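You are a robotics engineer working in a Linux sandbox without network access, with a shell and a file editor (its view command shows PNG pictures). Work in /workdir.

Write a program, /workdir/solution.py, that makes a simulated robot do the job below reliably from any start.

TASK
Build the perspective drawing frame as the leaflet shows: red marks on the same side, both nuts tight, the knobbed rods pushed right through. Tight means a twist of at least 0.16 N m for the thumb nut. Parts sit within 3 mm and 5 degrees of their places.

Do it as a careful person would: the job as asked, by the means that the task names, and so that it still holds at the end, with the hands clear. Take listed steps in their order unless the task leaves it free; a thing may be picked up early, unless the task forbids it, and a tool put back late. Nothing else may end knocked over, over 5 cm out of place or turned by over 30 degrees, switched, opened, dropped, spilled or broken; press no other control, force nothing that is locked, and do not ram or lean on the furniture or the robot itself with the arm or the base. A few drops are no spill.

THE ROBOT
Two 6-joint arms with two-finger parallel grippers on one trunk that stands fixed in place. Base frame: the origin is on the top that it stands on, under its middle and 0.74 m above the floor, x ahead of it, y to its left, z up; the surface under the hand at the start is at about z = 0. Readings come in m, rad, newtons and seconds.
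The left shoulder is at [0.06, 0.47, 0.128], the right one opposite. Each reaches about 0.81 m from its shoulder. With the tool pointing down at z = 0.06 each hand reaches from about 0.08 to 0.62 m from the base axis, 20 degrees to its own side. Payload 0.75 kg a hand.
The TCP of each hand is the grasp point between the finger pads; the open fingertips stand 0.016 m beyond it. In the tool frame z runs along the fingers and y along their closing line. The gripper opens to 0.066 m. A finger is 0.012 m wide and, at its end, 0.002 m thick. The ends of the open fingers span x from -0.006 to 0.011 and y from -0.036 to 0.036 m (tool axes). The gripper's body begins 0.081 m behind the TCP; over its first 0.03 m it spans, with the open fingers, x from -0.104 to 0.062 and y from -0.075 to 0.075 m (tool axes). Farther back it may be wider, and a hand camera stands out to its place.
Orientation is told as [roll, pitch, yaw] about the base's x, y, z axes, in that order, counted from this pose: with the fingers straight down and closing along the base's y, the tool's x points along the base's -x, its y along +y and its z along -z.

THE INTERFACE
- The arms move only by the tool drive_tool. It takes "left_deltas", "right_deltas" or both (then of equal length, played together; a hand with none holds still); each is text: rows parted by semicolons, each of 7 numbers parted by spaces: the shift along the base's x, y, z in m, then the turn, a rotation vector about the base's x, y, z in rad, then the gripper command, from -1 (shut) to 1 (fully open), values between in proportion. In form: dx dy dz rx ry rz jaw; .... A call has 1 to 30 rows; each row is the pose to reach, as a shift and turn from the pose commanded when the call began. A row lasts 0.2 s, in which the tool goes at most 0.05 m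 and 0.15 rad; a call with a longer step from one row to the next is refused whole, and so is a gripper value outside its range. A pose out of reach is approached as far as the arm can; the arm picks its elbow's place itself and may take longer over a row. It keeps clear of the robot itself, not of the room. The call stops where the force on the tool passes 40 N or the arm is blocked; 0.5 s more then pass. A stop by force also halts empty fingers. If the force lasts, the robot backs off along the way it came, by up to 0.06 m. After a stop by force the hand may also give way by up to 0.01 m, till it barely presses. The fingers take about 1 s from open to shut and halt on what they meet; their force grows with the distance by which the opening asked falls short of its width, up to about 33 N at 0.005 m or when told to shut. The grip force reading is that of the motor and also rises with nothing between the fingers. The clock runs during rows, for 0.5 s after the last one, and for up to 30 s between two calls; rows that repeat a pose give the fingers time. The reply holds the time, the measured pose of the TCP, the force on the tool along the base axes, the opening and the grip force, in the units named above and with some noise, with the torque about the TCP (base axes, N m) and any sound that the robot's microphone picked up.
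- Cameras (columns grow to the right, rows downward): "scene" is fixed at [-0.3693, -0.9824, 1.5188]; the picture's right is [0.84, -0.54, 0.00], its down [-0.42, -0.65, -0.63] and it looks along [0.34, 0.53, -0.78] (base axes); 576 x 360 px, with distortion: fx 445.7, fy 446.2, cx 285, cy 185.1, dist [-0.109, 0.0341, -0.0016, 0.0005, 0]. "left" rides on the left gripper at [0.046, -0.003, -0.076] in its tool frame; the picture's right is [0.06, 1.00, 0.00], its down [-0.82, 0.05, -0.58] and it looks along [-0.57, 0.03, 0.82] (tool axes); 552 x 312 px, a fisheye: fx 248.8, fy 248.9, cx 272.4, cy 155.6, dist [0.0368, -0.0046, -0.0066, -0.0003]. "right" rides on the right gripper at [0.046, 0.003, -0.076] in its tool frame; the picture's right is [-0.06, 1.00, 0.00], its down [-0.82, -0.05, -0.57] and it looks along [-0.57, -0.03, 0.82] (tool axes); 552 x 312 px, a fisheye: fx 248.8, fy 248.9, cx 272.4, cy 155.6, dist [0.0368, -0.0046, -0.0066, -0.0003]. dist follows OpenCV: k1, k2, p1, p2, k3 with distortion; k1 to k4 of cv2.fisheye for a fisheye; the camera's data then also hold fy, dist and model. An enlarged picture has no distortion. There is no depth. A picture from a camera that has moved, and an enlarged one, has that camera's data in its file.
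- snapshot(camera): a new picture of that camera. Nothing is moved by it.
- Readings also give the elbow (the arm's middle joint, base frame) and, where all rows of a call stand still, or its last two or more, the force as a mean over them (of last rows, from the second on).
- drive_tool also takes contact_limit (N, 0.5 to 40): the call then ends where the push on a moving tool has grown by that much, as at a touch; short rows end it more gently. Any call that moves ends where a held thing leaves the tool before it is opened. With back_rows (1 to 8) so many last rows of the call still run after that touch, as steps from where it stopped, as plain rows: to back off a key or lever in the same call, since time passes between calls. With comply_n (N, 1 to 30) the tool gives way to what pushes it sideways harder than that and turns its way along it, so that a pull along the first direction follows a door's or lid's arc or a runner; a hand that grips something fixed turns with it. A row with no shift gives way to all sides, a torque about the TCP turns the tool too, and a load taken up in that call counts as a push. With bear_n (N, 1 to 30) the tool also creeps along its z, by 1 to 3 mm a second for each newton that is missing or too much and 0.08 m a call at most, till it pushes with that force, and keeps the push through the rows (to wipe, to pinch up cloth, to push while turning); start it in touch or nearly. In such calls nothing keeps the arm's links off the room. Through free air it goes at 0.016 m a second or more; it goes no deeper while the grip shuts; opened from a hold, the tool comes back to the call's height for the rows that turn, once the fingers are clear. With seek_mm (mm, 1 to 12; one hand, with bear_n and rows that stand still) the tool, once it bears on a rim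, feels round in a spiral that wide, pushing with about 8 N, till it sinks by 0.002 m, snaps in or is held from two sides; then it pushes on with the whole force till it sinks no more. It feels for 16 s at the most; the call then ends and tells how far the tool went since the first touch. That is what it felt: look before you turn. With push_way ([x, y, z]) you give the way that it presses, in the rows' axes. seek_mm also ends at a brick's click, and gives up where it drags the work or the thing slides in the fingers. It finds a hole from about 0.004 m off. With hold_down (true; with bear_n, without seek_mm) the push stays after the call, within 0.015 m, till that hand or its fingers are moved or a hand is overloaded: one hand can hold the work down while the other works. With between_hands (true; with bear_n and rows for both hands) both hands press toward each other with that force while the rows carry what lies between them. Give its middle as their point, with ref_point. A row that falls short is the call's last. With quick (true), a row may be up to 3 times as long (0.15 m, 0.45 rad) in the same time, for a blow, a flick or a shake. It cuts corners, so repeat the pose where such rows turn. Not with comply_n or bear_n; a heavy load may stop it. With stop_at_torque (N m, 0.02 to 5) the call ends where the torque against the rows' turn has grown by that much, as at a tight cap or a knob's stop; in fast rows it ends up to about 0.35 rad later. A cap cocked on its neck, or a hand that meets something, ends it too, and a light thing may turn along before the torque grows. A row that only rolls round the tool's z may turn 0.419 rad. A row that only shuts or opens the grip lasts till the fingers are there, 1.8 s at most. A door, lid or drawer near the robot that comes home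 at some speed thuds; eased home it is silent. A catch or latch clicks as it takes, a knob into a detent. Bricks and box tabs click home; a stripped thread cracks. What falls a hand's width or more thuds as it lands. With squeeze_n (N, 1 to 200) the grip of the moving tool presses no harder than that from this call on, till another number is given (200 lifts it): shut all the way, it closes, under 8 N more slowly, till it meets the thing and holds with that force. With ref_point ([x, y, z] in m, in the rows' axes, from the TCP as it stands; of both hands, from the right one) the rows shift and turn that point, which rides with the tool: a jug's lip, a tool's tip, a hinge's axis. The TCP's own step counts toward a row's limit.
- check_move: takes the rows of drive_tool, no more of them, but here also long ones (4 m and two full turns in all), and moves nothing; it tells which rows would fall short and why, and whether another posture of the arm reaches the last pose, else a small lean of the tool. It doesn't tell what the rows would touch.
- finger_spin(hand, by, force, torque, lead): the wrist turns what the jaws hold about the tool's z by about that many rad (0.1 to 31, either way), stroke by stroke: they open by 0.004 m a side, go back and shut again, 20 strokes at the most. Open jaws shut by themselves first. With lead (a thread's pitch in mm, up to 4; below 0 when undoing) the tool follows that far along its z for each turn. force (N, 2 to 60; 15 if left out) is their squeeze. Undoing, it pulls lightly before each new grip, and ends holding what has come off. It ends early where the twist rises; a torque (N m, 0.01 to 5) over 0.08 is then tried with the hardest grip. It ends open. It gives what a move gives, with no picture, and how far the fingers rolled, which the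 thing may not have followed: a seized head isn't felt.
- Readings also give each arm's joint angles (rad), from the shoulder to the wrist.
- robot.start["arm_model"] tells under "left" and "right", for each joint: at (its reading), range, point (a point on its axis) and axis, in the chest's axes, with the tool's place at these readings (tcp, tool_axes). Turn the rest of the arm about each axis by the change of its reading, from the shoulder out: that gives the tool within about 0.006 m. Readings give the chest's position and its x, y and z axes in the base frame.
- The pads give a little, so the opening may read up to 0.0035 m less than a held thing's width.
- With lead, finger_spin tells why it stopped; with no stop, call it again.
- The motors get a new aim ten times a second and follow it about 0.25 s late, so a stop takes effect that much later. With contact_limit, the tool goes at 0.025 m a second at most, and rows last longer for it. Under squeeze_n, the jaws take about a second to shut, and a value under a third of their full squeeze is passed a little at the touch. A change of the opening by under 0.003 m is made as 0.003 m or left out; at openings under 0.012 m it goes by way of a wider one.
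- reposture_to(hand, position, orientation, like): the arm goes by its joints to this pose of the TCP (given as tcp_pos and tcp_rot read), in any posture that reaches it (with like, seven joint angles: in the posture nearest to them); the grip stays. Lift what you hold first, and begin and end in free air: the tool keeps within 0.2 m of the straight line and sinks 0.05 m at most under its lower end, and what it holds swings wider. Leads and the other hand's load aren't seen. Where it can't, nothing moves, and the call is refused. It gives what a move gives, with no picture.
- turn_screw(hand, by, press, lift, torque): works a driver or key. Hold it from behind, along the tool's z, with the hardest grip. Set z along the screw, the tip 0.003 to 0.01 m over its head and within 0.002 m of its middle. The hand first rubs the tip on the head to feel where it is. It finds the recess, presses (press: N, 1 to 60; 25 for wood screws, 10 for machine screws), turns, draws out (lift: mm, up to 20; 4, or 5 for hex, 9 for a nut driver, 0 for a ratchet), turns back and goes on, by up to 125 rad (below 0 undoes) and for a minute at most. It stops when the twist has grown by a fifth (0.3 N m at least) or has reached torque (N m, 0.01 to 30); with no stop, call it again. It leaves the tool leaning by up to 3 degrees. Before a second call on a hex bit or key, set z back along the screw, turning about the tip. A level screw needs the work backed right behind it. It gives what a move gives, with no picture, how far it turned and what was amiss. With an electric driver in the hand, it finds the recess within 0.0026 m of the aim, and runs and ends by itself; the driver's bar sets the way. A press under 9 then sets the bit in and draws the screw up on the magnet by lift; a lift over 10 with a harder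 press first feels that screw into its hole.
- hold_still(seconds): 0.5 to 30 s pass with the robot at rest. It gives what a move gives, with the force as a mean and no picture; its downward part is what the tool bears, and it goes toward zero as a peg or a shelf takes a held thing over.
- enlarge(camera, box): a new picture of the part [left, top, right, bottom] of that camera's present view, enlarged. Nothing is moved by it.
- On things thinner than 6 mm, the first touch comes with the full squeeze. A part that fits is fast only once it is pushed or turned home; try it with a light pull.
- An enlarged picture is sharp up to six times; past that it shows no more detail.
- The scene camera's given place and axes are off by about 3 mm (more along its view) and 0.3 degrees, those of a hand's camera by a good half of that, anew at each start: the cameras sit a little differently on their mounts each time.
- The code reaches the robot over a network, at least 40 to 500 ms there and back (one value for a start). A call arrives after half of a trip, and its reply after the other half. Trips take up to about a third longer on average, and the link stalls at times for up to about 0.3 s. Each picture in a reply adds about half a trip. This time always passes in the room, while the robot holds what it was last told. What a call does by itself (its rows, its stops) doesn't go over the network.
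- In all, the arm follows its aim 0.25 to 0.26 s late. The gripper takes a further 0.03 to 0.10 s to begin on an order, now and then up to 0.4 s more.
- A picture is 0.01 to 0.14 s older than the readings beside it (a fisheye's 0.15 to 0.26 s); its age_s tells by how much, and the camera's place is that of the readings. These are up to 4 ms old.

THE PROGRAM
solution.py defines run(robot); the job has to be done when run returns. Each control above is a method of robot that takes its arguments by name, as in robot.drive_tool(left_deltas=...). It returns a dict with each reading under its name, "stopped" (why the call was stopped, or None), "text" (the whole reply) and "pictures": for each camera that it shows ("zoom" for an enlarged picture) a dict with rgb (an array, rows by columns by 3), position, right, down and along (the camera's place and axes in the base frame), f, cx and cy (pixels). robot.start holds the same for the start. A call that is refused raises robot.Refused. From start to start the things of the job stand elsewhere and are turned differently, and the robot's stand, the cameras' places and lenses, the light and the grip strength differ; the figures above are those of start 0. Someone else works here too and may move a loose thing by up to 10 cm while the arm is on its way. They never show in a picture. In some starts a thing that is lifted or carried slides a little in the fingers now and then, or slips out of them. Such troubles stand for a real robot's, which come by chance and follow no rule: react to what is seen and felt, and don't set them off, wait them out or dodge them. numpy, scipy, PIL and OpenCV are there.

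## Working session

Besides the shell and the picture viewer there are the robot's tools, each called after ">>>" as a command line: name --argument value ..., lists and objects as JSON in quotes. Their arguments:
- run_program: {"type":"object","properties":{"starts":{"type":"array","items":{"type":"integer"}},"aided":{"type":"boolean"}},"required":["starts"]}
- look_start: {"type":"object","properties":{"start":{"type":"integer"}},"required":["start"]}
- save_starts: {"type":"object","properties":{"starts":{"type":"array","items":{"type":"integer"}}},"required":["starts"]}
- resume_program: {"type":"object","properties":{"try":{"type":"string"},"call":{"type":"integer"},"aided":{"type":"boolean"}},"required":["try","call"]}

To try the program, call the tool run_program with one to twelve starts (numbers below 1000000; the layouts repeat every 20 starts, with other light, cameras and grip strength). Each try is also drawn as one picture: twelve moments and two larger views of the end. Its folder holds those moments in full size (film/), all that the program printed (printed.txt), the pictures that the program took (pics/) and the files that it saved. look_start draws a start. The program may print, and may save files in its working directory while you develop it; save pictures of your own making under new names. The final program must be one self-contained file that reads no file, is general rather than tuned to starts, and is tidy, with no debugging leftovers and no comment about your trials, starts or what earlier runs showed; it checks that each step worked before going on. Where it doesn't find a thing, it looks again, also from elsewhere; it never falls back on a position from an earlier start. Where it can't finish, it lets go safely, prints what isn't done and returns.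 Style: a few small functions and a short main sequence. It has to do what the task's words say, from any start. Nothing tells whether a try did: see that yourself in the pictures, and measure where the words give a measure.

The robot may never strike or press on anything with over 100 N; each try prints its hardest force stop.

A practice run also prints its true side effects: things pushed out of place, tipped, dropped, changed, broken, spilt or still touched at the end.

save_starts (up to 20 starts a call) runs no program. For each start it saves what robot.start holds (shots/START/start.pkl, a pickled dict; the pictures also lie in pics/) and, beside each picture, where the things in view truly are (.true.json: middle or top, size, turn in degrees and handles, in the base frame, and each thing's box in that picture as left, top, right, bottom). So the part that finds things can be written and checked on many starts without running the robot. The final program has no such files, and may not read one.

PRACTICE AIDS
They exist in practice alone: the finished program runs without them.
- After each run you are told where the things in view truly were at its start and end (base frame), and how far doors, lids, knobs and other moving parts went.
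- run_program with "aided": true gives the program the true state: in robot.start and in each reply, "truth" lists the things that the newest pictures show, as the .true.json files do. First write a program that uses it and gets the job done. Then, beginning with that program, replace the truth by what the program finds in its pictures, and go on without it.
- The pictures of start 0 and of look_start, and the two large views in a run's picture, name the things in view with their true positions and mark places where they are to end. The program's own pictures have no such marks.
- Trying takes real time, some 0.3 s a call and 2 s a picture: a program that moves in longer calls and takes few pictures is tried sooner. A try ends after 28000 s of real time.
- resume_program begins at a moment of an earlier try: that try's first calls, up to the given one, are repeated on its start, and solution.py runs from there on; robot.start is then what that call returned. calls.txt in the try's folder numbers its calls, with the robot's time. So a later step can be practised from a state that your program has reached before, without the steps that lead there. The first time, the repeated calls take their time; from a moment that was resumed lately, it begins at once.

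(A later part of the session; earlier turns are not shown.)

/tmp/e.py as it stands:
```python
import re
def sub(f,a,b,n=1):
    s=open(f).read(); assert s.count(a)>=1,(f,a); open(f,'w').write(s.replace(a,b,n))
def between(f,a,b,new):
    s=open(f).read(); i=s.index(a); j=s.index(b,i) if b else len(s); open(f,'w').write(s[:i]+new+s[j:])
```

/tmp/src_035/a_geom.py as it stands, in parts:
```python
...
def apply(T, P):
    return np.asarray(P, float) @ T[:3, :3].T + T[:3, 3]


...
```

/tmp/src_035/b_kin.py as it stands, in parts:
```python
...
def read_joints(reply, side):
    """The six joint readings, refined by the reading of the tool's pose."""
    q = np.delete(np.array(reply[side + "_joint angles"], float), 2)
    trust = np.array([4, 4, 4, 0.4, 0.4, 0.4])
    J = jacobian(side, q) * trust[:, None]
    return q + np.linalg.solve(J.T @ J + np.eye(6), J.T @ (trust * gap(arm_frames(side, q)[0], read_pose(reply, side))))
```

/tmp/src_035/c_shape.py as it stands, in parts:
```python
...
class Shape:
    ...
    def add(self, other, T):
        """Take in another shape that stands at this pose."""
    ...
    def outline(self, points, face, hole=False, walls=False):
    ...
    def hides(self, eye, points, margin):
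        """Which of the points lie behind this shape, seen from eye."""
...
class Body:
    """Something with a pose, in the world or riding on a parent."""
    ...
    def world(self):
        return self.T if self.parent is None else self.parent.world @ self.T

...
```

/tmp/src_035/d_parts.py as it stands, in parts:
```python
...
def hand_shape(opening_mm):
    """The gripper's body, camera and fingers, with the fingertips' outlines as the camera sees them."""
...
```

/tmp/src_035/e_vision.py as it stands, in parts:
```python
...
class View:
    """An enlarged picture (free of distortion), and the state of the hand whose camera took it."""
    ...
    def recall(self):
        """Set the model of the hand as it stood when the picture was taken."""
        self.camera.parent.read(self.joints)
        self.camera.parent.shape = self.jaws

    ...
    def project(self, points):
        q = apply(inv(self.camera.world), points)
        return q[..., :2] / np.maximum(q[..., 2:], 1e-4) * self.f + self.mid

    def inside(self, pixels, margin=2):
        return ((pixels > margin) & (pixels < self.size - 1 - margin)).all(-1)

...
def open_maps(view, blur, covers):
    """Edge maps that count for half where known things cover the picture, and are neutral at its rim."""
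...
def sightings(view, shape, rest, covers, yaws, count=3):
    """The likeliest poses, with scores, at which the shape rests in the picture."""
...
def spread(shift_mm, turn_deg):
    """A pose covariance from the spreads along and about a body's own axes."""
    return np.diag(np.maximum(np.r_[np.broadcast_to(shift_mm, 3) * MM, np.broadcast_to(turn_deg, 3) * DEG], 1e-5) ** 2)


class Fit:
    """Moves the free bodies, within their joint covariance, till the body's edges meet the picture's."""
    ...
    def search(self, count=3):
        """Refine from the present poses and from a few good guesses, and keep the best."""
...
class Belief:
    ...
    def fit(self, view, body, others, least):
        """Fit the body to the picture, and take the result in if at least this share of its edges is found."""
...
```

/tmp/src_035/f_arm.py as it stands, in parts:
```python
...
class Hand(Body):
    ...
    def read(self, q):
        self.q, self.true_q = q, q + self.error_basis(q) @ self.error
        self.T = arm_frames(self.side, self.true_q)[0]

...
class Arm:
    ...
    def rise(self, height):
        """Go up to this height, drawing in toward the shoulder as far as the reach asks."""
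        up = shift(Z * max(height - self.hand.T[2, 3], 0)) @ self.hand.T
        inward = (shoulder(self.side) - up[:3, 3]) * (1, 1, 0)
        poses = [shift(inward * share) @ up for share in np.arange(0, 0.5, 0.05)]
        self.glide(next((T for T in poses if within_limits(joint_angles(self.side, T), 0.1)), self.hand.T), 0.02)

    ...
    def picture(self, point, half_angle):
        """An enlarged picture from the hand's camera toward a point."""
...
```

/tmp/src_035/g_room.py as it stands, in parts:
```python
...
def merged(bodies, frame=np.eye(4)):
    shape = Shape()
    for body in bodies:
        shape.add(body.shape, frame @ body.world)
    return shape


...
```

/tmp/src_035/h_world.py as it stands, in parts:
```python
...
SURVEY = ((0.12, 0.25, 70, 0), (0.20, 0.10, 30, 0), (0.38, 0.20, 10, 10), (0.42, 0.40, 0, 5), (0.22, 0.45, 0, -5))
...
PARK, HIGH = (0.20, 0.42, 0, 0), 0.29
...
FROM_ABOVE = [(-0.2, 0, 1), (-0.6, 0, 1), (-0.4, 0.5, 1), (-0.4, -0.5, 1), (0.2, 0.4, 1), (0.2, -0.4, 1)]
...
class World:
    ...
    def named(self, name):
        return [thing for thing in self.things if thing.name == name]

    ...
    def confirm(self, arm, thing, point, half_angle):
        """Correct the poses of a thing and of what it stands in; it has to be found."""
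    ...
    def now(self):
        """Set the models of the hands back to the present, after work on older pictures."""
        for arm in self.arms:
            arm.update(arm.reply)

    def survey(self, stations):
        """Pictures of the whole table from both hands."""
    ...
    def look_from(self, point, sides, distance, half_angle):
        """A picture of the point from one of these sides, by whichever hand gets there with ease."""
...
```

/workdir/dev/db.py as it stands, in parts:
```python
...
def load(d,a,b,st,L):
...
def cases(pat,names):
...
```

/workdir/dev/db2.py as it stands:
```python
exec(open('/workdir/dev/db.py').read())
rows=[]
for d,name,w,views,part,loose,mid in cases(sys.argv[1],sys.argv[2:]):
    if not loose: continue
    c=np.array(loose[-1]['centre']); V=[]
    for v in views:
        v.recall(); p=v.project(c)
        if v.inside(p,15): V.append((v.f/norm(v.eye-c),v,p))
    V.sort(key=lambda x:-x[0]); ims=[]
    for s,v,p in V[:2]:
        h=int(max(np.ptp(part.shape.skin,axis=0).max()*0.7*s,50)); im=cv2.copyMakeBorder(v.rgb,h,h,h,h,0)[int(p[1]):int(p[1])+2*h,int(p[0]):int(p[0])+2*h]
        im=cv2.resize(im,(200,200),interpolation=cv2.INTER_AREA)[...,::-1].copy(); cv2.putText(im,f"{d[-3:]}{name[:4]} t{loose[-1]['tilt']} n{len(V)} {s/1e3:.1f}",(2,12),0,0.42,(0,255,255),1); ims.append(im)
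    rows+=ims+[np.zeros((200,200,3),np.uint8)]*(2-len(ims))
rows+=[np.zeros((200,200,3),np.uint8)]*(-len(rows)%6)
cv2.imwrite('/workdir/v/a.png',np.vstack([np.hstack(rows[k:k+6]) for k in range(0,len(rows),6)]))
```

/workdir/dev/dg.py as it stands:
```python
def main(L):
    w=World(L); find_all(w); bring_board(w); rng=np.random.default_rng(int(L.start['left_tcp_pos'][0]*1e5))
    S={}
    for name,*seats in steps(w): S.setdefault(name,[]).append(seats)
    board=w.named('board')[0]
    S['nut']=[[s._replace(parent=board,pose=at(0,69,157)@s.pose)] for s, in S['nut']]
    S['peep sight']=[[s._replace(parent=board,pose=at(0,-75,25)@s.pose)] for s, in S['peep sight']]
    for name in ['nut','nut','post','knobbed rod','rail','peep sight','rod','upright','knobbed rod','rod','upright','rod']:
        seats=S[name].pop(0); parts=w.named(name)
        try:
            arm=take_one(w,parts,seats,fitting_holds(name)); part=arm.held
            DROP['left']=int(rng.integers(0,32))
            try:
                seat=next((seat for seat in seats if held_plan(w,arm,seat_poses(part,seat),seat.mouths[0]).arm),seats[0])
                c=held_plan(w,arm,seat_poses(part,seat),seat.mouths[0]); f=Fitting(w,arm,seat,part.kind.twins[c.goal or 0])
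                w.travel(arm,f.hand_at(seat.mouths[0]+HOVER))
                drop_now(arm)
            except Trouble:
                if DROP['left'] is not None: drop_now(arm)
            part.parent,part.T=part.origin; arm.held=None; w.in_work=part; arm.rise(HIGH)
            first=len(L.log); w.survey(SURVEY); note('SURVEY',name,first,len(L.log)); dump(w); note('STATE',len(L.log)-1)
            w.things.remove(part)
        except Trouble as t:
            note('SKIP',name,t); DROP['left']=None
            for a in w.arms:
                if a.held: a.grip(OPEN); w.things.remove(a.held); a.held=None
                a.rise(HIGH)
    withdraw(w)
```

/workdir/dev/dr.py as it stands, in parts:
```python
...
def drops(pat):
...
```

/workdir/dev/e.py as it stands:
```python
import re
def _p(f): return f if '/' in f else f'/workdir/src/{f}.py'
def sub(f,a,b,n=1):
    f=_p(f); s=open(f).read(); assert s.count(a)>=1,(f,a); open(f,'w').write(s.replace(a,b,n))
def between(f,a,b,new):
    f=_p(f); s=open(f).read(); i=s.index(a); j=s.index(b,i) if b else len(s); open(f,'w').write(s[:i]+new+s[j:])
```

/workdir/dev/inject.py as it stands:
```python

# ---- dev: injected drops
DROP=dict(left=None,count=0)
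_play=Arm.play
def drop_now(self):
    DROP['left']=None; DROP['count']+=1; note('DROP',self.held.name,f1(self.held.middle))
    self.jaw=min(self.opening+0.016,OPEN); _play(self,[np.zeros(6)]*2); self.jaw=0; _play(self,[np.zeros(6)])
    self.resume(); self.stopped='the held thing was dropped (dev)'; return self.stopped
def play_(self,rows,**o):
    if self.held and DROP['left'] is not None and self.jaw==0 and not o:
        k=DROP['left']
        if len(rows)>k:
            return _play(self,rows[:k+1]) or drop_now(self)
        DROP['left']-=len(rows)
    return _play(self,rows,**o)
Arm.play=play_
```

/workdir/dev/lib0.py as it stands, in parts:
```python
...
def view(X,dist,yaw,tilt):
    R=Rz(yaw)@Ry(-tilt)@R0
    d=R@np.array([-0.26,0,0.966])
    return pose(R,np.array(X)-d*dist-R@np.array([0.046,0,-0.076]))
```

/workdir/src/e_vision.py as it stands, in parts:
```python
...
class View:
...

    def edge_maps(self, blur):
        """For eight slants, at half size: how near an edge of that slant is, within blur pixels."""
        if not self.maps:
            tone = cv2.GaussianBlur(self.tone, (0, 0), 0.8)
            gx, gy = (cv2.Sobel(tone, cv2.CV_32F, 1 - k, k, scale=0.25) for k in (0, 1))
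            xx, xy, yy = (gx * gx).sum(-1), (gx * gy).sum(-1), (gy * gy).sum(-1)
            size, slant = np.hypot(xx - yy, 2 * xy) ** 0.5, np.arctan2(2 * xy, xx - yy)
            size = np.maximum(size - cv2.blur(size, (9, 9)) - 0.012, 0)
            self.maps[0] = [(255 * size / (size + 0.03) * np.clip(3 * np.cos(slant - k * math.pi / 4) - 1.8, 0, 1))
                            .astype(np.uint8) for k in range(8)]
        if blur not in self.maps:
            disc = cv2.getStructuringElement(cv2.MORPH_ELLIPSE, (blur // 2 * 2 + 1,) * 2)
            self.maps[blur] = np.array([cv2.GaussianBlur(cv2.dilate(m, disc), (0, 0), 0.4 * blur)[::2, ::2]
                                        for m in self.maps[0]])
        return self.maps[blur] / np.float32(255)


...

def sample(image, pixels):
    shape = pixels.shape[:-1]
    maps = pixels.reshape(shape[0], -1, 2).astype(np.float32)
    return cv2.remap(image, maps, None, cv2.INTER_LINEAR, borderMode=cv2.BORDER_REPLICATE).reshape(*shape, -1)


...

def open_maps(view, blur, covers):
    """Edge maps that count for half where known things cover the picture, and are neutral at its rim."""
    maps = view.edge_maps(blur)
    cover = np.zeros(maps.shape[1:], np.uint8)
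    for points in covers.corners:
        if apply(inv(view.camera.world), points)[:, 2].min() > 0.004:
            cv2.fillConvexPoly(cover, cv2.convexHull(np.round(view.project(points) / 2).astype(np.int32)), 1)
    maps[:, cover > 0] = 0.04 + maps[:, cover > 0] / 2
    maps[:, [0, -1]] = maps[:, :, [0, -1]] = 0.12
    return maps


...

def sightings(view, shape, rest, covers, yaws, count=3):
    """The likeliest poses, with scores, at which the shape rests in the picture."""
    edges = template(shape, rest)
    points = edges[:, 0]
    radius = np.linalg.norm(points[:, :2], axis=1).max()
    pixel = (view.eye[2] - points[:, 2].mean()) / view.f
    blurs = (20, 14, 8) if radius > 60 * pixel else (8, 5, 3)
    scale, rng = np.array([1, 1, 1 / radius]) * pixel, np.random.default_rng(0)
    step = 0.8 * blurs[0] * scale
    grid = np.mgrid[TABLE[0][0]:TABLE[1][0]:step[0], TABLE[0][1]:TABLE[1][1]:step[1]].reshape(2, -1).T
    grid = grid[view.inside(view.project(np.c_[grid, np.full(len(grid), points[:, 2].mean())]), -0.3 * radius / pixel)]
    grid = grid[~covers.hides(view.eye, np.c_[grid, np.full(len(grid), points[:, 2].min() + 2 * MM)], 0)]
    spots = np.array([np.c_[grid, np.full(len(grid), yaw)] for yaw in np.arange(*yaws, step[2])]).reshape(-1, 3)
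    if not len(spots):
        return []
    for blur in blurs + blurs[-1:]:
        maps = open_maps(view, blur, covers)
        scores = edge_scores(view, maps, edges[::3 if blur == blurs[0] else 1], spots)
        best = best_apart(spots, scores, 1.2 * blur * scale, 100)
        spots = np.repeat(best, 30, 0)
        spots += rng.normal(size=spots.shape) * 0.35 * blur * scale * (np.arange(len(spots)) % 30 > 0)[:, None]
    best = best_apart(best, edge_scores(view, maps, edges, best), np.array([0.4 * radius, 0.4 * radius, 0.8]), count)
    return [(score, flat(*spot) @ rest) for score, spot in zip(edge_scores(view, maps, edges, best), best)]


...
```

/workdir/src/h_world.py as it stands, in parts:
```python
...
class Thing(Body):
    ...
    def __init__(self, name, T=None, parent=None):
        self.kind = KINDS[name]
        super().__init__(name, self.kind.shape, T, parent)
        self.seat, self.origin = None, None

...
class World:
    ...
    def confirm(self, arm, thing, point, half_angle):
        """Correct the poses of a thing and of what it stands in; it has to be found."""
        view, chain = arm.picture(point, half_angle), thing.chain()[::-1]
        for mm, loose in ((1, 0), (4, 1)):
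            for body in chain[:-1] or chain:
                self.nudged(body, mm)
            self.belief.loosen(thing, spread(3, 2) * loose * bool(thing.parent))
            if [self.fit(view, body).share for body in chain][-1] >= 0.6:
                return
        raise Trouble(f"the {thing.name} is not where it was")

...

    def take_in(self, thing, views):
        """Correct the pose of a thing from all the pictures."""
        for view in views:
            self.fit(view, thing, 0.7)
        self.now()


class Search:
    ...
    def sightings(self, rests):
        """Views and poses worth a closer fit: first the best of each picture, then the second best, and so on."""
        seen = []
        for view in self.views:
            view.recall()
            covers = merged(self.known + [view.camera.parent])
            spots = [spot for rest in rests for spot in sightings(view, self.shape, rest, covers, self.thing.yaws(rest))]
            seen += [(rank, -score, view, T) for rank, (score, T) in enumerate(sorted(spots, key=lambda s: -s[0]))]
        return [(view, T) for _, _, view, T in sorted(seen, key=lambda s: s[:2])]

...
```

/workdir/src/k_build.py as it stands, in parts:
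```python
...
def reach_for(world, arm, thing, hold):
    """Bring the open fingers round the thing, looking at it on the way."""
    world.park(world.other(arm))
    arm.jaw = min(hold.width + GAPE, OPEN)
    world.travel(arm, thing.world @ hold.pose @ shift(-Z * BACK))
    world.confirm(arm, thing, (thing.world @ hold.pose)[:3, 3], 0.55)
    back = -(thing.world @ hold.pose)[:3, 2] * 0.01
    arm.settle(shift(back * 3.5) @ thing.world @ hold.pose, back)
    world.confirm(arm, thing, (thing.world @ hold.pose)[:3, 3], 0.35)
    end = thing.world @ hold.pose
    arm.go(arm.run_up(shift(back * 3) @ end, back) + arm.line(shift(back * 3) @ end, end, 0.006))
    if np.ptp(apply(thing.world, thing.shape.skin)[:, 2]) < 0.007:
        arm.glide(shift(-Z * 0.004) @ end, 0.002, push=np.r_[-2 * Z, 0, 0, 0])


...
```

View /workdir/v/a.png

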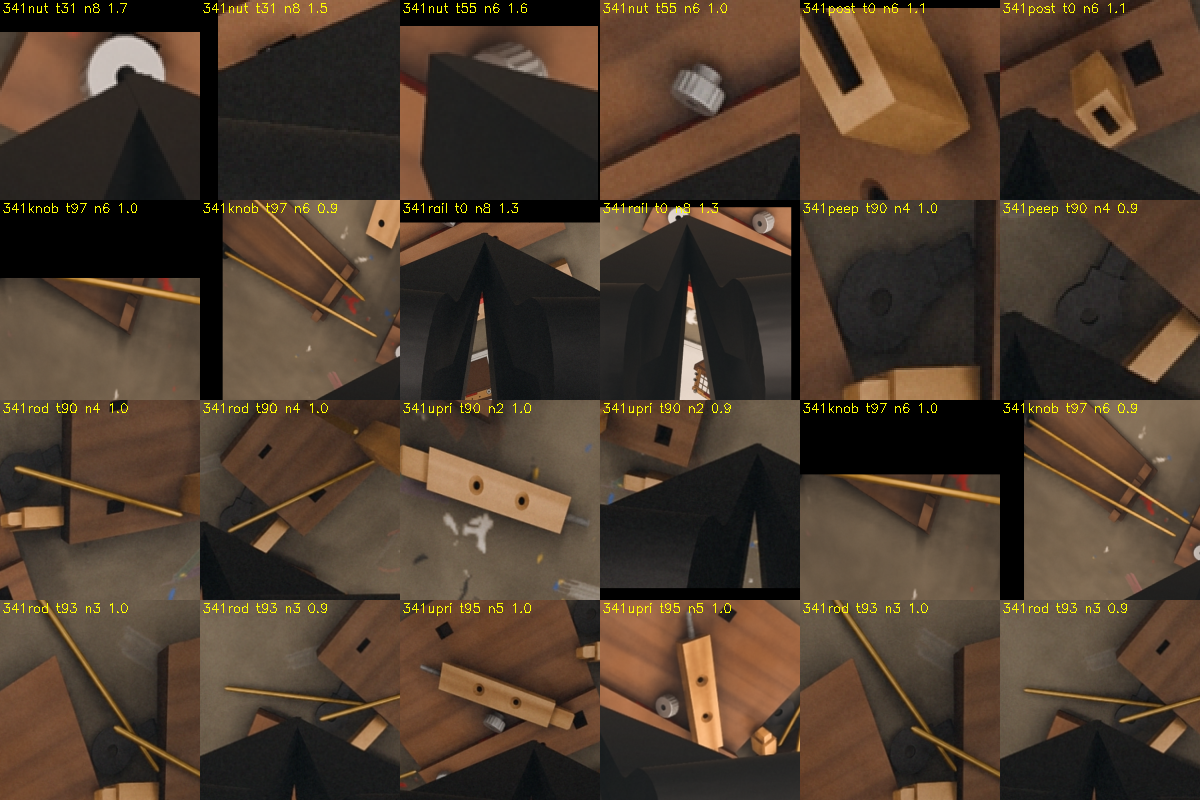

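```bash
cd /workdir; python3 - <<'E'
exec(open('/workdir/dev/e.py').read())
# --- vision: colour
sub('e_vision','''    def edge_maps(self, blur):''','''    def colours(self, body):
        """The tones of the picture within a body's outline."""
        pixels = self.project(apply(body.world, body.shape.skin * (0.5, 0.5, 1)))
        return sample(self.tone, pixels[None])[0, self.inside(pixels)]

    def edge_maps(self, blur):''')
sub('e_vision','''def sample(image, pixels):''','''def likeness(tone, colour):
    """How much tones look like a colour, from 0 to 1; all do if the colour is not known."""
    unlike = tone * 0 if colour is None else (tone - colour) / (1.0, 0.35, 0.35)
    return np.exp(-(unlike ** 2).sum(-1))


def sample(image, pixels):''')
sub('e_vision','''def open_maps(view, blur, covers):
    """Edge maps that count for half where known things cover the picture, and are neutral at its rim."""
    maps = view.edge_maps(blur)
''','''def open_maps(view, blur, covers, colour):
    """Maps of the edges that border on a colour; they count for half where known things cover the picture, and are neutral at its rim."""
    maps = view.edge_maps(blur) * cv2.dilate(likeness(view.tone, colour), np.ones((blur + 5,) * 2))[::2, ::2]
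''')
sub('e_vision','def sightings(view, shape, rest, covers, yaws, count=3):','def sightings(view, shape, colour, rest, covers, yaws, count=3):')
sub('e_vision','open_maps(view, blur, covers)\n','open_maps(view, blur, covers, colour)\n')
sub('h_world','self.seat, self.origin = None, None','self.seat, self.origin, self.colour = None, None, None')
sub('h_world','sightings(view, self.shape, rest, covers,','sightings(view, self.shape, self.thing.colour, rest, covers,')
E
cat >> dev/db.py <<'E'
def learn(d,w,part):
    L=ST['L'].log; a=[k for k,x in enumerate(L) if x[0]=='enlarge']; P=sorted(glob.glob(d+'/pics/*_zoom.png'),key=lambda f:int(os.path.basename(f).split('_')[0])); best=(-9,None)
    for t in w.things: t.colour=None
    for k,f in list(zip(a,P))[:14]:
        arm=[x for x in w.arms if x.side==L[k][1]['camera']][0]; arm.hand.read(read_joints([x[2] for x in L[:k+1] if 'left_tcp_pos' in x[2]][-1],arm.side)); arm.hand.shape=hand_shape(66)
        v=View({**L[k][2]['pictures']['zoom'],'rgb':cv2.imread(f)[...,::-1].copy()},arm.camera)
        if not v.inside(v.project(part.middle),10): continue
        m=Body('m',part.shape,part.world); fit=Fit(v,m,[m],spread(4,1.5),[arm.hand]).search(); sc=min(fit.seen,60)*(fit.share-0.6)
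        if sc>best[0]: best=(sc,np.median(v.colours(m),0))
    w.now(); part.colour=best[1]; return best[0]
E
cat > dev/db3.py <<'E'
exec(open('/workdir/dev/db.py').read())
np.set_printoptions(precision=2); seen=set(); R={}
for d,name,w,views,part,loose,mid in cases(sys.argv[1],sys.argv[2:]):
    if (d,name) in seen: continue
    seen.add((d,name)); sc=learn(d,w,part); R.setdefault(name,[]).append(f"{part.colour}")
for n,v in R.items(): print(n,*v)
E
cd dev; OMP_NUM_THREADS=1 timeout 550 python3 db3.py 036 nut rod post "peep sight"
```

```text
nut [5.2  0.1  0.07] [5.31 0.1  0.04] [5.3  0.07 0.04] [5.29 0.05 0.01] [5.3  0.02 0.03] [5.24 0.06 0.03] [5.13 0.15 0.03]
post [4.5  0.85 0.72] [4.89 0.57 0.42] [4.53 0.81 0.63] None [4.49 0.7  0.63] [4.98 0.53 0.35] [4.42 0.52 0.4 ] [4.23 0.77 0.43]
peep sight [4.07 0.26 0.11] [3.89 0.05 0.01] [3.87 0.2  0.08] [4.07 0.04 0.04] [4.24 0.1  0.02] [3.83 0.1  0.04] [3.89 0.11 0.04] [3.87 0.2  0.03]
rod [3.97 0.85 0.52] [3.89 0.65 0.45] [4.19 0.78 0.61] [4.39 0.6  0.67] [4.05 0.68 0.56] [4.16 0.72 0.54] [4.13 0.64 0.61] [4.08 0.76 0.52]
```

```bash
cd /workdir; python3 - <<'E'
exec(open('/workdir/dev/e.py').read())
sub('h_world','''        """Correct the poses of a thing and of what it stands in; it has to be found."""''','''        """Correct the poses of a thing and of what it stands in; it has to be found. Gives the picture."""''')
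sub('h_world','''            if [self.fit(view, body).share for body in chain][-1] >= 0.6:
                return
''','''            if [self.fit(view, body).share for body in chain][-1] >= 0.6:
                return view
''')
sub('k_build','''    world.confirm(arm, thing, (thing.world @ hold.pose)[:3, 3], 0.55)
''','''    thing.colour = world.confirm(arm, thing, (thing.world @ hold.pose)[:3, 3], 0.55).colour(thing)
''')
between('e_vision','    def colours(self, body):','    def edge_maps(self, blur):','''    def colour(self, body):
        """The middle tone of the picture within a body's outline."""
        pixels = self.project(apply(body.world, body.shape.skin * (0.5, 0.5, 1)))
        body.samples = sample(self.tone, pixels[None])[0, self.inside(pixels)]
        return np.median(sample(self.tone, pixels[None])[0, self.inside(pixels)], axis=0)

''')
sub('h_world','''    def take_in(self, thing, views):''','''    def look_round(self, point):
        """Pictures of the place round a point from several sides, each set right by the large things in it."""
        views = []
        for side in FROM_ABOVE:
            with contextlib.suppress(Trouble):
                views.append(self.look_from(point, [side], 0.33, 0.6))
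                for thing in self.things:
                    if not thing.kind.holds:
                        self.fit(views[-1], thing, 0.7)
        return views

    def take_in(self, thing, views):''')
sub('/workdir/dev/dg.py',"part.parent,part.T=part.origin; arm.held=None; w.in_work=part; arm.rise(HIGH)","spot=part.middle*(1,1,0)+0.02*Z; part.parent,part.T=part.origin; arm.held=None; w.in_work=part; arm.rise(HIGH)")
sub('/workdir/dev/dg.py',"w.survey(SURVEY)","w.look_round(spot)")
sub('/workdir/dev/inject.py',"self.opening+0.016","self.opening+0.012")
E
grep -n "def between" -A8 dev/e.py | head -12; sed -n 1,25p src/a_geom.py | head -30; dev/mk.sh dev/trace.py dev/inject.py dev/dg.py; grep -n "def colour" -A9 src/e_vision.py
```

```text
5:def between(f,a,b,new):
6-    f=_p(f); s=open(f).read(); i=s.index(a); j=s.index(b,i) if b else len(s); open(f,'w').write(s[:i]+new+s[j:])
import collections
import contextlib
import functools
import itertools
import math

import cv2
import numpy as np
from scipy.linalg import block_diag
from scipy.optimize import least_squares
from scipy.spatial import ConvexHull
from scipy.spatial.transform import Rotation

MM = 0.001
DEG = math.pi / 180
X, Y, Z = np.eye(3)


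# ---------------------------------------------------------------- geometry

def unit(v):
    v = np.asarray(v, float)
    return v / (np.linalg.norm(v, axis=-1, keepdims=True) + 1e-12)


40:    def colour(self, body):
41-        """The middle tone of the picture within a body's outline."""
42-        pixels = self.project(apply(body.world, body.shape.skin * (0.5, 0.5, 1)))
43-        body.samples = sample(self.tone, pixels[None])[0, self.inside(pixels)]
44-        return np.median(sample(self.tone, pixels[None])[0, self.inside(pixels)], axis=0)
45-
46-    def edge_maps(self, blur):
47-        """For eight slants, at half size: how near an edge of that slant is, within blur pixels."""
48-        if not self.maps:
49-            tone = cv2.GaussianBlur(self.tone, (0, 0), 0.8)
```

>>> run_program --starts '[342,343,344,347,348,354,355]' --aided true

```text
start 342: the program ran to its end; ended at 1319 s after 464 calls; force stops 0; side effects: none; picture: runs/037_start342/film.png
truly, at the start (base frame, m): weighted base board middle [0.334, -0.016, 0.019], turned -81.0 degrees; drilled upright middle [0.275, 0.359, 0.09], turned -57.0 degrees; drilled upright middle [0.31, 0.305, 0.09], turned -57.0 degrees; plain grid rod middle [0.213, 0.322, 0.085], turned -57.0 degrees; plain grid rod middle [0.237, 0.285, 0.085], turned -57.0 degrees; plain grid rod middle [0.262, 0.247, 0.085], turned -57.0 degrees; sight post middle [0.508, 0.033, 0.031], turned 1.0 degrees; peep sight middle [0.29, 0.208, 0.043], turned -57.0 degrees; knobbed grid rod middle [0.334, -0.307, 0.02], turned -171.0 degrees; knobbed grid rod middle [0.384, -0.299, 0.02], turned -171.0 degrees; head rail middle [0.118, -0.235, 0.008], turned 95.0 degrees; thumb nut middle [0.468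, -0.188, 0.009], turned 154.0 degrees; thumb nut middle [0.505, -0.277, 0.009], turned 102.0 degrees; notched rest middle [0.359, -0.3, 0.012], turned -81.0 degrees; drilled stand middle [0.284, 0.282, 0.015], turned -57.0 degrees; leaflet middle [0.643, -0.002, 0.133], turned -91.0 degrees
truly, at the end (base frame, m): weighted base board middle [0.221, 0.014, 0.019], turned -97.0 degrees; drilled upright middle [0.294, 0.155, 0.027], turned -89.0 degrees; drilled upright middle [0.297, 0.097, 0.097], turned -97.0 degrees; plain grid rod middle [0.29, 0.118, 0.039], turned -46.0 degrees; plain grid rod middle [0.164, 0.172, 0.019], turned 87.0 degrees; plain grid rod middle [0.237, 0.139, 0.026], turned 152.0 degrees; sight post middle [0.147, 0.022, 0.042], turned -97.0 degrees; peep sight middle [0.175, 0.037, 0.038], turned 100.0 degrees; knobbed grid rod middle [0.308, -0.273, 0.021], turned 93.0 degrees; knobbed grid rod middle [0.365, -0.286, 0.025], turned -174.0 degrees; head rail middle [0.136, -0.179, 0.022], turned 64.0 degrees; thumb nut middle [0.218, 0.057, 0.034], turned 176.0 degrees; thumb nut middle [0.277, -0.085, 0.04], turned -3.0 degrees; drilled stand middle [0.283, 0.282, 0.015], turned -56.0 degrees; notched rest middle [0.357, -0.3, 0.012], turned -81.0 degrees

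start 343: the program ran to its end; ended at 1633 s after 524 calls; force stops 0; side effects: none; picture: runs/037_start343/film.png
truly, at the start (base frame, m): weighted base board middle [0.384, 0.043, 0.019], turned 177.0 degrees; drilled upright middle [0.252, 0.345, 0.09], turned -90.0 degrees; drilled upright middle [0.252, 0.28, 0.09], turned -90.0 degrees; plain grid rod middle [0.18, 0.348, 0.085], turned -90.0 degrees; plain grid rod middle [0.18, 0.303, 0.085], turned -90.0 degrees; plain grid rod middle [0.18, 0.258, 0.085], turned -90.0 degrees; sight post middle [0.47, 0.186, 0.031], turned 11.0 degrees; peep sight middle [0.183, 0.21, 0.043], turned -90.0 degrees; knobbed grid rod middle [0.315, -0.229, 0.02], turned -177.0 degrees; knobbed grid rod middle [0.365, -0.225, 0.02], turned -177.0 degrees; head rail middle [0.178, -0.237, 0.008], turned -140.0 degrees; thumb nut middle [0.427, -0.106, 0.009], turned 26.0 degrees; thumb nut middle [0.542, -0.184, 0.009], turned -160.0 degrees; notched rest middle [0.339, -0.224, 0.012], turned -86.0 degrees; drilled stand middle [0.217, 0.275, 0.015], turned -90.0 degrees; leaflet middle [0.645, 0.146, 0.133], turned -91.0 degrees
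truly, at the end (base frame, m): weighted base board middle [0.209, 0.037, 0.019], turned -94.0 degrees; drilled upright middle [0.253, 0.422, 0.029], turned -153.0 degrees; drilled upright middle [0.298, 0.25, 0.011], turned -176.0 degrees; plain grid rod middle [0.374, 0.071, 0.022], turned -3.0 degrees; plain grid rod middle [0.117, 0.226, 0.002], turned -23.0 degrees; plain grid rod middle [0.159, 0.111, 0.027], turned -80.0 degrees; sight post middle [0.134, 0.042, 0.042], turned 87.0 degrees; peep sight middle [0.171, 0.163, 0.041], turned -111.0 degrees; knobbed grid rod middle [0.243, -0.088, 0.046], turned 71.0 degrees; knobbed grid rod middle [0.276, -0.211, 0.006], turned 172.0 degrees; head rail middle [0.256, -0.033, 0.047], turned -56.0 degrees; thumb nut middle [0.263, -0.122, 0.01], turned -85.0 degrees; thumb nut middle [0.229, 0.039, 0.034], turned 25.0 degrees; drilled stand middle [0.217, 0.275, 0.015], turned -90.0 degrees; notched rest middle [0.338, -0.224, 0.012], turned -87.0 degrees

start 344: the program ran to its end; ended at 1268 s after 461 calls; force stops 0; side effects: none; picture: runs/037_start344/film.png
truly, at the start (base frame, m): weighted base board middle [0.226, 0.078, 0.019], turned -28.0 degrees; drilled upright middle [0.293, 0.442, 0.09], turned -55.0 degrees; drilled upright middle [0.33, 0.389, 0.09], turned -55.0 degrees; plain grid rod middle [0.232, 0.403, 0.085], turned -55.0 degrees; plain grid rod middle [0.258, 0.366, 0.085], turned -55.0 degrees; plain grid rod middle [0.283, 0.329, 0.085], turned -55.0 degrees; sight post middle [0.444, 0.126, 0.031], turned -110.0 degrees; peep sight middle [0.312, 0.291, 0.043], turned -55.0 degrees; knobbed grid rod middle [0.31, -0.225, 0.02], turned 175.0 degrees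; knobbed grid rod middle [0.36, -0.229, 0.02], turned 175.0 degrees; head rail middle [0.186, -0.225, 0.008], turned -108.0 degrees; thumb nut middle [0.454, -0.097, 0.009], turned -21.0 degrees; thumb nut middle [0.519, -0.143, 0.009], turned -116.0 degrees; notched rest middle [0.335, -0.224, 0.012], turned -95.0 degrees; drilled stand middle [0.304, 0.365, 0.015], turned -55.0 degrees; leaflet middle [0.586, 0.153, 0.133], turned -89.0 degrees
truly, at the end (base frame, m): weighted base board middle [0.224, 0.023, 0.019], turned -84.0 degrees; drilled upright middle [0.3, 0.44, 0.114], turned -52.0 degrees; drilled upright middle [0.391, 0.238, 0.014], turned -142.0 degrees; plain grid rod middle [0.363, 0.137, 0.002], turned 54.0 degrees; plain grid rod middle [0.296, 0.203, 0.037], turned -91.0 degrees; plain grid rod middle [0.291, 0.068, 0.092], turned -84.0 degrees; sight post middle [0.204, 0.012, 0.033], turned 120.0 degrees; peep sight middle [0.335, 0.204, 0.003], turned -89.0 degrees; knobbed grid rod middle [0.307, -0.217, 0.023], turned 179.0 degrees; knobbed grid rod middle [0.318, -0.213, 0.023], turned -178.0 degrees; head rail middle [0.238, -0.072, 0.036], turned -98.0 degrees; thumb nut middle [0.413, -0.108, 0.009], turned 57.0 degrees; thumb nut middle [0.278, 0.121, 0.04], turned -173.0 degrees; drilled stand middle [0.304, 0.365, 0.015], turned -55.0 degrees; notched rest middle [0.334, -0.224, 0.012], turned -95.0 degrees

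start 347: the program ran to its end; ended at 1294 s after 451 calls; force stops 0; side effects: none; picture: runs/037_start347/film.png
truly, at the start (base frame, m): weighted base board middle [0.247, 0.069, 0.019], turned -13.0 degrees; drilled upright middle [0.474, 0.381, 0.09], turned -104.0 degrees; drilled upright middle [0.459, 0.318, 0.09], turned -104.0 degrees; plain grid rod middle [0.405, 0.401, 0.085], turned -104.0 degrees; plain grid rod middle [0.394, 0.357, 0.085], turned -104.0 degrees; plain grid rod middle [0.383, 0.314, 0.085], turned -104.0 degrees; sight post middle [0.258, 0.476, 0.031], turned -58.0 degrees; peep sight middle [0.374, 0.267, 0.043], turned -104.0 degrees; knobbed grid rod middle [0.339, -0.227, 0.02], turned -156.0 degrees; knobbed grid rod middle [0.385, -0.206, 0.02], turned -156.0 degrees; head rail middle [0.146, -0.204, 0.008], turned 105.0 degrees; thumb nut middle [0.46, -0.041, 0.009], turned 31.0 degrees; thumb nut middle [0.476, -0.103, 0.009], turned 148.0 degrees; notched rest middle [0.361, -0.214, 0.012], turned -65.0 degrees; drilled stand middle [0.423, 0.321, 0.015], turned -104.0 degrees; leaflet middle [0.652, 0.062, 0.133], turned -89.0 degrees
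truly, at the end (base frame, m): weighted base board middle [0.229, 0.032, 0.019], turned -81.0 degrees; drilled upright middle [0.397, 0.004, 0.029], turned -100.0 degrees; drilled upright middle [0.457, 0.319, 0.09], turned -104.0 degrees; plain grid rod middle [0.294, 0.081, 0.092], turned -79.0 degrees; plain grid rod middle [0.301, 0.046, 0.092], turned -82.0 degrees; plain grid rod middle [0.307, 0.264, 0.002], turned 147.0 degrees; sight post middle [0.312, 0.393, 0.031], turned -106.0 degrees; peep sight middle [0.349, 0.207, 0.021], turned 65.0 degrees; knobbed grid rod middle [0.335, -0.215, 0.025], turned -163.0 degrees; knobbed grid rod middle [0.367, -0.206, 0.025], turned -162.0 degrees; head rail middle [0.278, 0.026, 0.045], turned -63.0 degrees; thumb nut middle [0.198, -0.01, 0.035], turned 9.0 degrees; thumb nut middle [0.451, -0.054, 0.011], turned -162.0 degrees; drilled stand middle [0.422, 0.322, 0.015], turned -104.0 degrees; notched rest middle [0.36, -0.214, 0.012], turned -66.0 degrees

start 348: the program ran to its end; ended at 1419 s after 479 calls; force stops 0; side effects: none; picture: runs/037_start348/film.png
truly, at the start (base frame, m): weighted base board middle [0.371, -0.044, 0.019], turned 10.0 degrees; drilled upright middle [0.404, 0.27, 0.09], turned -91.0 degrees; drilled upright middle [0.403, 0.205, 0.09], turned -91.0 degrees; plain grid rod middle [0.332, 0.274, 0.085], turned -91.0 degrees; plain grid rod middle [0.332, 0.229, 0.085], turned -91.0 degrees; plain grid rod middle [0.331, 0.184, 0.085], turned -91.0 degrees; sight post middle [0.182, 0.154, 0.031], turned -60.0 degrees; peep sight middle [0.332, 0.136, 0.043], turned -91.0 degrees; knobbed grid rod middle [0.315, -0.37, 0.02], turned 176.0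 degrees; knobbed grid rod middle [0.365, -0.373, 0.02], turned 176.0 degrees; head rail middle [0.219, -0.334, 0.008], turned -79.0 degrees; thumb nut middle [0.477, -0.239, 0.009], turned -95.0 degrees; thumb nut middle [0.605, -0.367, 0.009], turned -73.0 degrees; drilled stand middle [0.368, 0.2, 0.015], turned -91.0 degrees; notched rest middle [0.34, -0.368, 0.012], turned -93.0 degrees; leaflet middle [0.651, -0.052, 0.133], turned -91.0 degrees
truly, at the end (base frame, m): weighted base board middle [0.184, -0.009, 0.019], turned -78.0 degrees; drilled upright middle [0.517, 0.239, 0.011], turned 42.0 degrees; drilled upright middle [0.229, 0.093, 0.097], turned -78.0 degrees; plain grid rod middle [0.194, 0.194, 0.002], turned 170.0 degrees; plain grid rod middle [0.278, -0.002, 0.055], turned -162.0 degrees; plain grid rod middle [0.341, 0.042, 0.019], turned -161.0 degrees; sight post middle [0.117, -0.059, 0.036], turned 40.0 degrees; peep sight middle [0.246, 0.049, 0.04], turned -88.0 degrees; knobbed grid rod middle [0.303, -0.237, 0.018], turned -95.0 degrees; knobbed grid rod middle [0.149, -0.216, 0.006], turned -35.0 degrees; head rail middle [0.291, -0.076, 0.045], turned -79.0 degrees; thumb nut middle [0.352, -0.137, 0.011], turned 165.0 degrees; thumb nut middle [0.137, 0.034, 0.034], turned 95.0 degrees; notched rest middle [0.34, -0.368, 0.012], turned -93.0 degrees; drilled stand middle [0.368, 0.2, 0.015], turned -91.0 degrees

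start 354: the program ran to its end; ended at 1389 s after 473 calls; force stops 0; side effects: none; picture: runs/037_start354/film.png
truly, at the start (base frame, m): weighted base board middle [0.189, 0.087, 0.019], turned -94.0 degrees; drilled upright middle [0.47, 0.31, 0.09], turned -96.0 degrees; drilled upright middle [0.462, 0.246, 0.09], turned -96.0 degrees; plain grid rod middle [0.398, 0.321, 0.085], turned -96.0 degrees; plain grid rod middle [0.393, 0.277, 0.085], turned -96.0 degrees; plain grid rod middle [0.388, 0.232, 0.085], turned -96.0 degrees; sight post middle [0.42, 0.384, 0.031], turned -177.0 degrees; peep sight middle [0.385, 0.184, 0.043], turned -96.0 degrees; knobbed grid rod middle [0.369, -0.232, 0.02], turned 166.0 degrees; knobbed grid rod middle [0.418, -0.244, 0.02], turned 166.0 degrees; head rail middle [0.228, -0.236, 0.008], turned 116.0 degrees; thumb nut middle [0.469, 0.046, 0.009], turned -76.0 degrees; thumb nut middle [0.517, -0.167, 0.009], turned 119.0 degrees; drilled stand middle [0.427, 0.245, 0.015], turned -96.0 degrees; leaflet middle [0.618, 0.11, 0.133], turned -92.0 degrees; notched rest middle [0.394, -0.235, 0.012], turned -104.0 degrees
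truly, at the end (base frame, m): weighted base board middle [0.21, 0.019, 0.019], turned -88.0 degrees; drilled upright middle [0.432, 0.415, 0.011], turned 144.0 degrees; drilled upright middle [0.272, 0.111, 0.097], turned -88.0 degrees; plain grid rod middle [0.308, 0.309, 0.018], turned -146.0 degrees; plain grid rod middle [0.26, 0.254, 0.002], turned -136.0 degrees; plain grid rod middle [0.287, 0.058, 0.092], turned -91.0 degrees; sight post middle [0.558, 0.413, 0.008], turned -51.0 degrees; peep sight middle [0.244, 0.04, 0.047], turned 160.0 degrees; knobbed grid rod middle [0.286, -0.228, 0.025], turned 91.0 degrees; knobbed grid rod middle [0.271, -0.23, 0.005], turned -2.0 degrees; head rail middle [0.274, -0.15, 0.019], turned 30.0 degrees; thumb nut middle [0.349, 0.231, 0.009], turned 109.0 degrees; thumb nut middle [0.299, -0.163, 0.009], turned -180.0 degrees; notched rest middle [0.394, -0.235, 0.012], turned -105.0 degrees; drilled stand middle [0.427, 0.245, 0.015], turned -96.0 degrees

start 355: the program ran to its end; ended at 1365 s after 457 calls; force stops 0; side effects: none; picture: runs/037_start355/film.png
truly, at the start (base frame, m): weighted base board middle [0.205, 0.03, 0.019], turned -90.0 degrees; drilled upright middle [0.318, 0.339, 0.09], turned -127.0 degrees; drilled upright middle [0.279, 0.287, 0.09], turned -127.0 degrees; plain grid rod middle [0.263, 0.385, 0.085], turned -127.0 degrees; plain grid rod middle [0.236, 0.349, 0.085], turned -127.0 degrees; plain grid rod middle [0.208, 0.313, 0.085], turned -127.0 degrees; sight post middle [0.349, 0.417, 0.008], turned -29.0 degrees; peep sight middle [0.181, 0.273, 0.043], turned -127.0 degrees; knobbed grid rod middle [0.18, -0.216, 0.02], turned 157.0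 degrees; knobbed grid rod middle [0.227, -0.235, 0.02], turned 157.0 degrees; head rail middle [0.036, -0.248, 0.008], turned 61.0 degrees; thumb nut middle [0.343, 0.005, 0.009], turned 93.0 degrees; thumb nut middle [0.342, -0.225, 0.009], turned 147.0 degrees; leaflet middle [0.489, 0.044, 0.133], turned -90.0 degrees; drilled stand middle [0.248, 0.304, 0.015], turned -127.0 degrees; notched rest middle [0.205, -0.223, 0.012], turned -112.0 degrees
truly, at the end (base frame, m): weighted base board middle [0.205, 0.03, 0.019], turned -90.0 degrees; drilled upright middle [0.303, 0.315, 0.043], turned -113.0 degrees; drilled upright middle [0.284, 0.188, 0.084], turned -104.0 degrees; plain grid rod middle [0.175, 0.375, 0.002], turned -54.0 degrees; plain grid rod middle [0.272, 0.067, 0.039], turned -69.0 degrees; plain grid rod middle [0.241, 0.142, 0.075], turned -101.0 degrees; sight post middle [0.25, 0.099, 0.048], turned -18.0 degrees; peep sight middle [0.191, 0.157, 0.018], turned -142.0 degrees; knobbed grid rod middle [0.229, -0.223, 0.019], turned 173.0 degrees; knobbed grid rod middle [0.269, -0.215, 0.021], turned 90.0 degrees; head rail middle [0.225, -0.055, 0.043], turned -35.0 degrees; thumb nut middle [0.216, 0.021, 0.034], turned -134.0 degrees; thumb nut middle [0.21, 0.174, 0.009], turned 71.0 degrees; drilled stand middle [0.248, 0.305, 0.015], turned -127.0 degrees; notched rest middle [0.204, -0.223, 0.012], turned -112.0 degrees
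```

```bash
cd /workdir; python3 dev/dr.py 037 | cut -c1-420; grep -h SKIP runs/037*/trace.txt | cut -c1-100; cat > dev/db3.py <<'E'
exec(open('/workdir/dev/db.py').read())
np.set_printoptions(precision=2); R={}
for d,name,p,t,a,b,st,L in drops(sys.argv[1]):
    w,views=load(d,a,a,st,L); R.setdefault(name,[]).append(f"{w.in_work.colour}{sum(x[0]=='enlarge' for x in L[a:b])}")
for n,v in R.items(): print(n,*v[:9])
E
cd dev; python3 db3.py 037
```

```text
nut | 342:h223 d4 z31 t0 | 342:h118 d37 z25 t180 | 343:h224 d62 z-8 t55 | 343:h130 d1 z25 t0 | 344:h102 d32 z0 t180 | 344:h224 d3 z31 t0 | 347:h168 d85 z-5 t90 | 348:h153 d18 z-5 t90 | 348:h222 d112 z25 t180 | 354:h223 d92 z0 t180 | 354:h208 d154 z0 t180 | 355:h222 d96 z25 t180 | 355:h186 same
post | 342:h83 d3 z11 t0 | 343:h84 d2 z11 t0 | 344:h87 d2 z25 t0 | 347:h137 d6 z0 t0 | 348:h82 d35 z25 t90 | 354:h182 d117 z0 t90 | 355:h155 same
knobbed rod | 342:h75 d27 z0 t97 | 342:h78 d24 z18 t90 | 343:h77 d41 z11 t90 | 343:h119 d32 z-6 t88 | 344:h77 d23 z18 t90 | 344:h113 d26 z11 t88 | 347:h68 d21 z18 t90 | 347:h88 d18 z18 t90 | 348:h78 d30 z-6 t82 | 348:h117 d162 z-8 t88 | 354:h78 d26 z-7 t84 | 354:h117 d27 z0 t99 | 355:h78 same | 355:h118 d44 z-1 t96
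rail | 342:h97 d3 z0 t8 | 343:h174 d3 z35 t2 | 344:h171 d19 z15 t7 | 347:h193 d5 z37 t0 | 348:h189 d3 z37 t0 | 354:h139 d42 z0 t159 | 355:h248 same
peep sight | 342:h115 d17 z15 t75 | 343:h87 d26 z18 t80 | 344:h93 d43 z0 t90 | 348:h103 d25 z25 t73 | 354:h114 d15 z15 t50 | 355:h104 d30 z-10 t62
rod | 342:h154 d24 z36 t90 | 342:h241 d41 z36 t90 | 342:h137 d118 z-1 t77 | 343:h203 d99 z-1 t105 | 343:h214 d98 z0 t90 | 343:h154 d96 z24 t90 | 344:h212 d97 z0 t90 | 344:h264 d93 z30 t87 | 344:h146 d7 z13 t3 | 347:h181 d88 z-1 t90 | 347:h146 d1 z13 t3 | 347:h147 d7 z13 t3 | 348:h156 d77 z-1 t90 | 348:h134 d101 z-1 t103 | 348:h145 d53 z53 t90 | 354:h249 d123 z-1 t102 | 354:h280 d119 z-1 t90 | 354:h146 d2 z13 t4 | 355
upright | 342:h262 d64 z-5 t77 | 342:h140 d2 z13 t0 | 343:h270 d97 z-6 t105 | 343:h140 d90 z0 t90 | 344:h179 d3 z30 t0 | 344:h140 d92 z-1 t93 | 347:h145 d98 z-7 t106 | 347:h176 same | 348:h325 d124 z0 t90 | 348:h141 d3 z13 t0 | 354:h238 d126 z0 t90 | 354:h158 d10 z13 t0 | 355:h128 d32 z30 t90 | 355:h138 d5 z0 t0
[156 453s] SKIP nut the right arm was stopped: stopped in row 5 (right hand): the held thing left th
[268 763s] SKIP peep sight the left arm was stopped: stopped in row 11 (left hand): the held thing l
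nut [5.15 0.07 0.05]6 [5.16 0.16 0.05]5 [5.17 0.05 0.02]6 [4.99 0.05 0.02]6 [ 5.02  0.05 -0.  ]6 [ 4.96 -0.07 -0.04]6 [5.15 0.05 0.04]6 [5.19 0.07 0.04]6 [5.12 0.01 0.02]6
post [4.21 0.78 0.49]5 [4.54 0.67 0.53]5 [4.6  0.56 0.48]6 [4.56 0.63 0.6 ]6 [4.52 0.66 0.64]4 [4.32 0.76 0.66]6 [5.01 0.54 0.42]6
knobbed rod [4.54 0.58 0.74]6 [4.46 0.57 0.74]6 [4.64 0.51 0.63]6 [4.67 0.49 0.59]6 [4.56 0.46 0.51]6 [4.45 0.52 0.59]6 [4.62 0.51 0.69]6 [4.75 0.54 0.72]6 [4.59 0.5  0.6 ]6
rail [5.01 0.53 0.38]5 [5.06 0.52 0.41]6 [5.04 0.49 0.33]6 [5.18 0.48 0.35]6 [4.96 0.56 0.43]6 [4.98 0.57 0.53]6 [4.97 0.57 0.48]6
peep sight [ 3.69 -0.07  0.01]5 [ 3.92  0.02 -0.02]6 [ 3.89 -0.13 -0.05]6 [ 3.76 -0.05 -0.01]6 [3.89 0.07 0.08]6 [3.99 0.04 0.03]5
rod [4.05 0.86 0.5 ]6 [4.18 0.74 0.56]6 [4.34 0.8  0.65]6 [4.09 0.72 0.49]6 [4.13 0.71 0.55]5 [4.18 0.65 0.58]6 [4.02 0.45 0.38]6 [4.1  0.57 0.5 ]6 [4.12 0.51 0.47]6
upright [4.19 0.77 0.51]6 [4.37 0.82 0.56]6 [4.34 0.69 0.54]6 [4.31 0.71 0.52]6 [4.19 0.52 0.4 ]6 [4.12 0.53 0.34]6 [4.49 0.68 0.65]6 [4.45 0.69 0.59]6 [4.43 0.67 0.59]5
```

```bash
cd /workdir; cat > dev/db3.py <<'E'
exec(open('/workdir/dev/db.py').read())
np.set_printoptions(precision=2); R={}
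for d,name,w,views,part,loose,mid in cases(sys.argv[1],[]):
    for v in views:
        v.recall(); O=[o for o in w.things if o is not part]+[v.camera.parent]; M=merged(O)
        def add(n,c,pick=None):
            p=v.project(c)
            if v.inside(p,10) and not M.hides(v.eye,c[None]+0.003*Z,0)[0]:
                a=v.tone[int(p[1])-5:int(p[1])+6,int(p[0])-5:int(p[0])+6].reshape(-1,3)
                R.setdefault(n,[]).append(np.median(a,0) if pick is None else a[np.argsort(a@pick)[-20]])
        for t in loose[-1:]:
            if 'rod' not in name or t['tilt']>60: add(name,np.array(t['centre']),np.array([0.3,-0.3,1]) if 'rod' in name else None)
        add('board',apply(w.named('board')[0].world,(0.05,-0.04,0.025))); add('stand',apply(w.named('stand')[0].world,(0.03,0.0,0.03))); add('table',part.middle*(1,1,0)+(0.1,0,0))
for n,v in R.items(): print(n,len(v),*np.percentile(v,[10,50,90],axis=0))
E
cd dev; python3 db3.py 037; python3 db2.py 037_start348
```

```text
nut 57 [ 4.82 -0.07 -0.03] [5.17 0.05 0.03] [5.32 0.15 0.07]
board 212 [4.3  0.2  0.09] [4.73 0.66 0.35] [4.91 0.77 0.47]
table 159 [3.89 0.1  0.07] [4.74 0.24 0.21] [4.88 0.33 0.31]
stand 175 [4.26 0.47 0.22] [4.47 0.64 0.35] [4.6  0.74 0.45]
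post 30 [4.35 0.34 0.32] [4.61 0.66 0.53] [4.87 0.79 0.66]
knobbed rod 68 [4.67 0.37 0.41] [4.94 0.48 0.63] [5.2  0.56 0.77]
rail 34 [5.03 0.36 0.26] [5.14 0.44 0.31] [5.2  0.53 0.41]
peep sight 33 [ 3.68 -0.05 -0.05] [3.9  0.07 0.04] [4.28 0.32 0.11]
rod 69 [4.41 0.34 0.36] [4.72 0.49 0.58] [5.08 0.64 0.78]
upright 53 [4.33 0.44 0.33] [4.82 0.61 0.49] [5.13 0.79 0.7 ]
```

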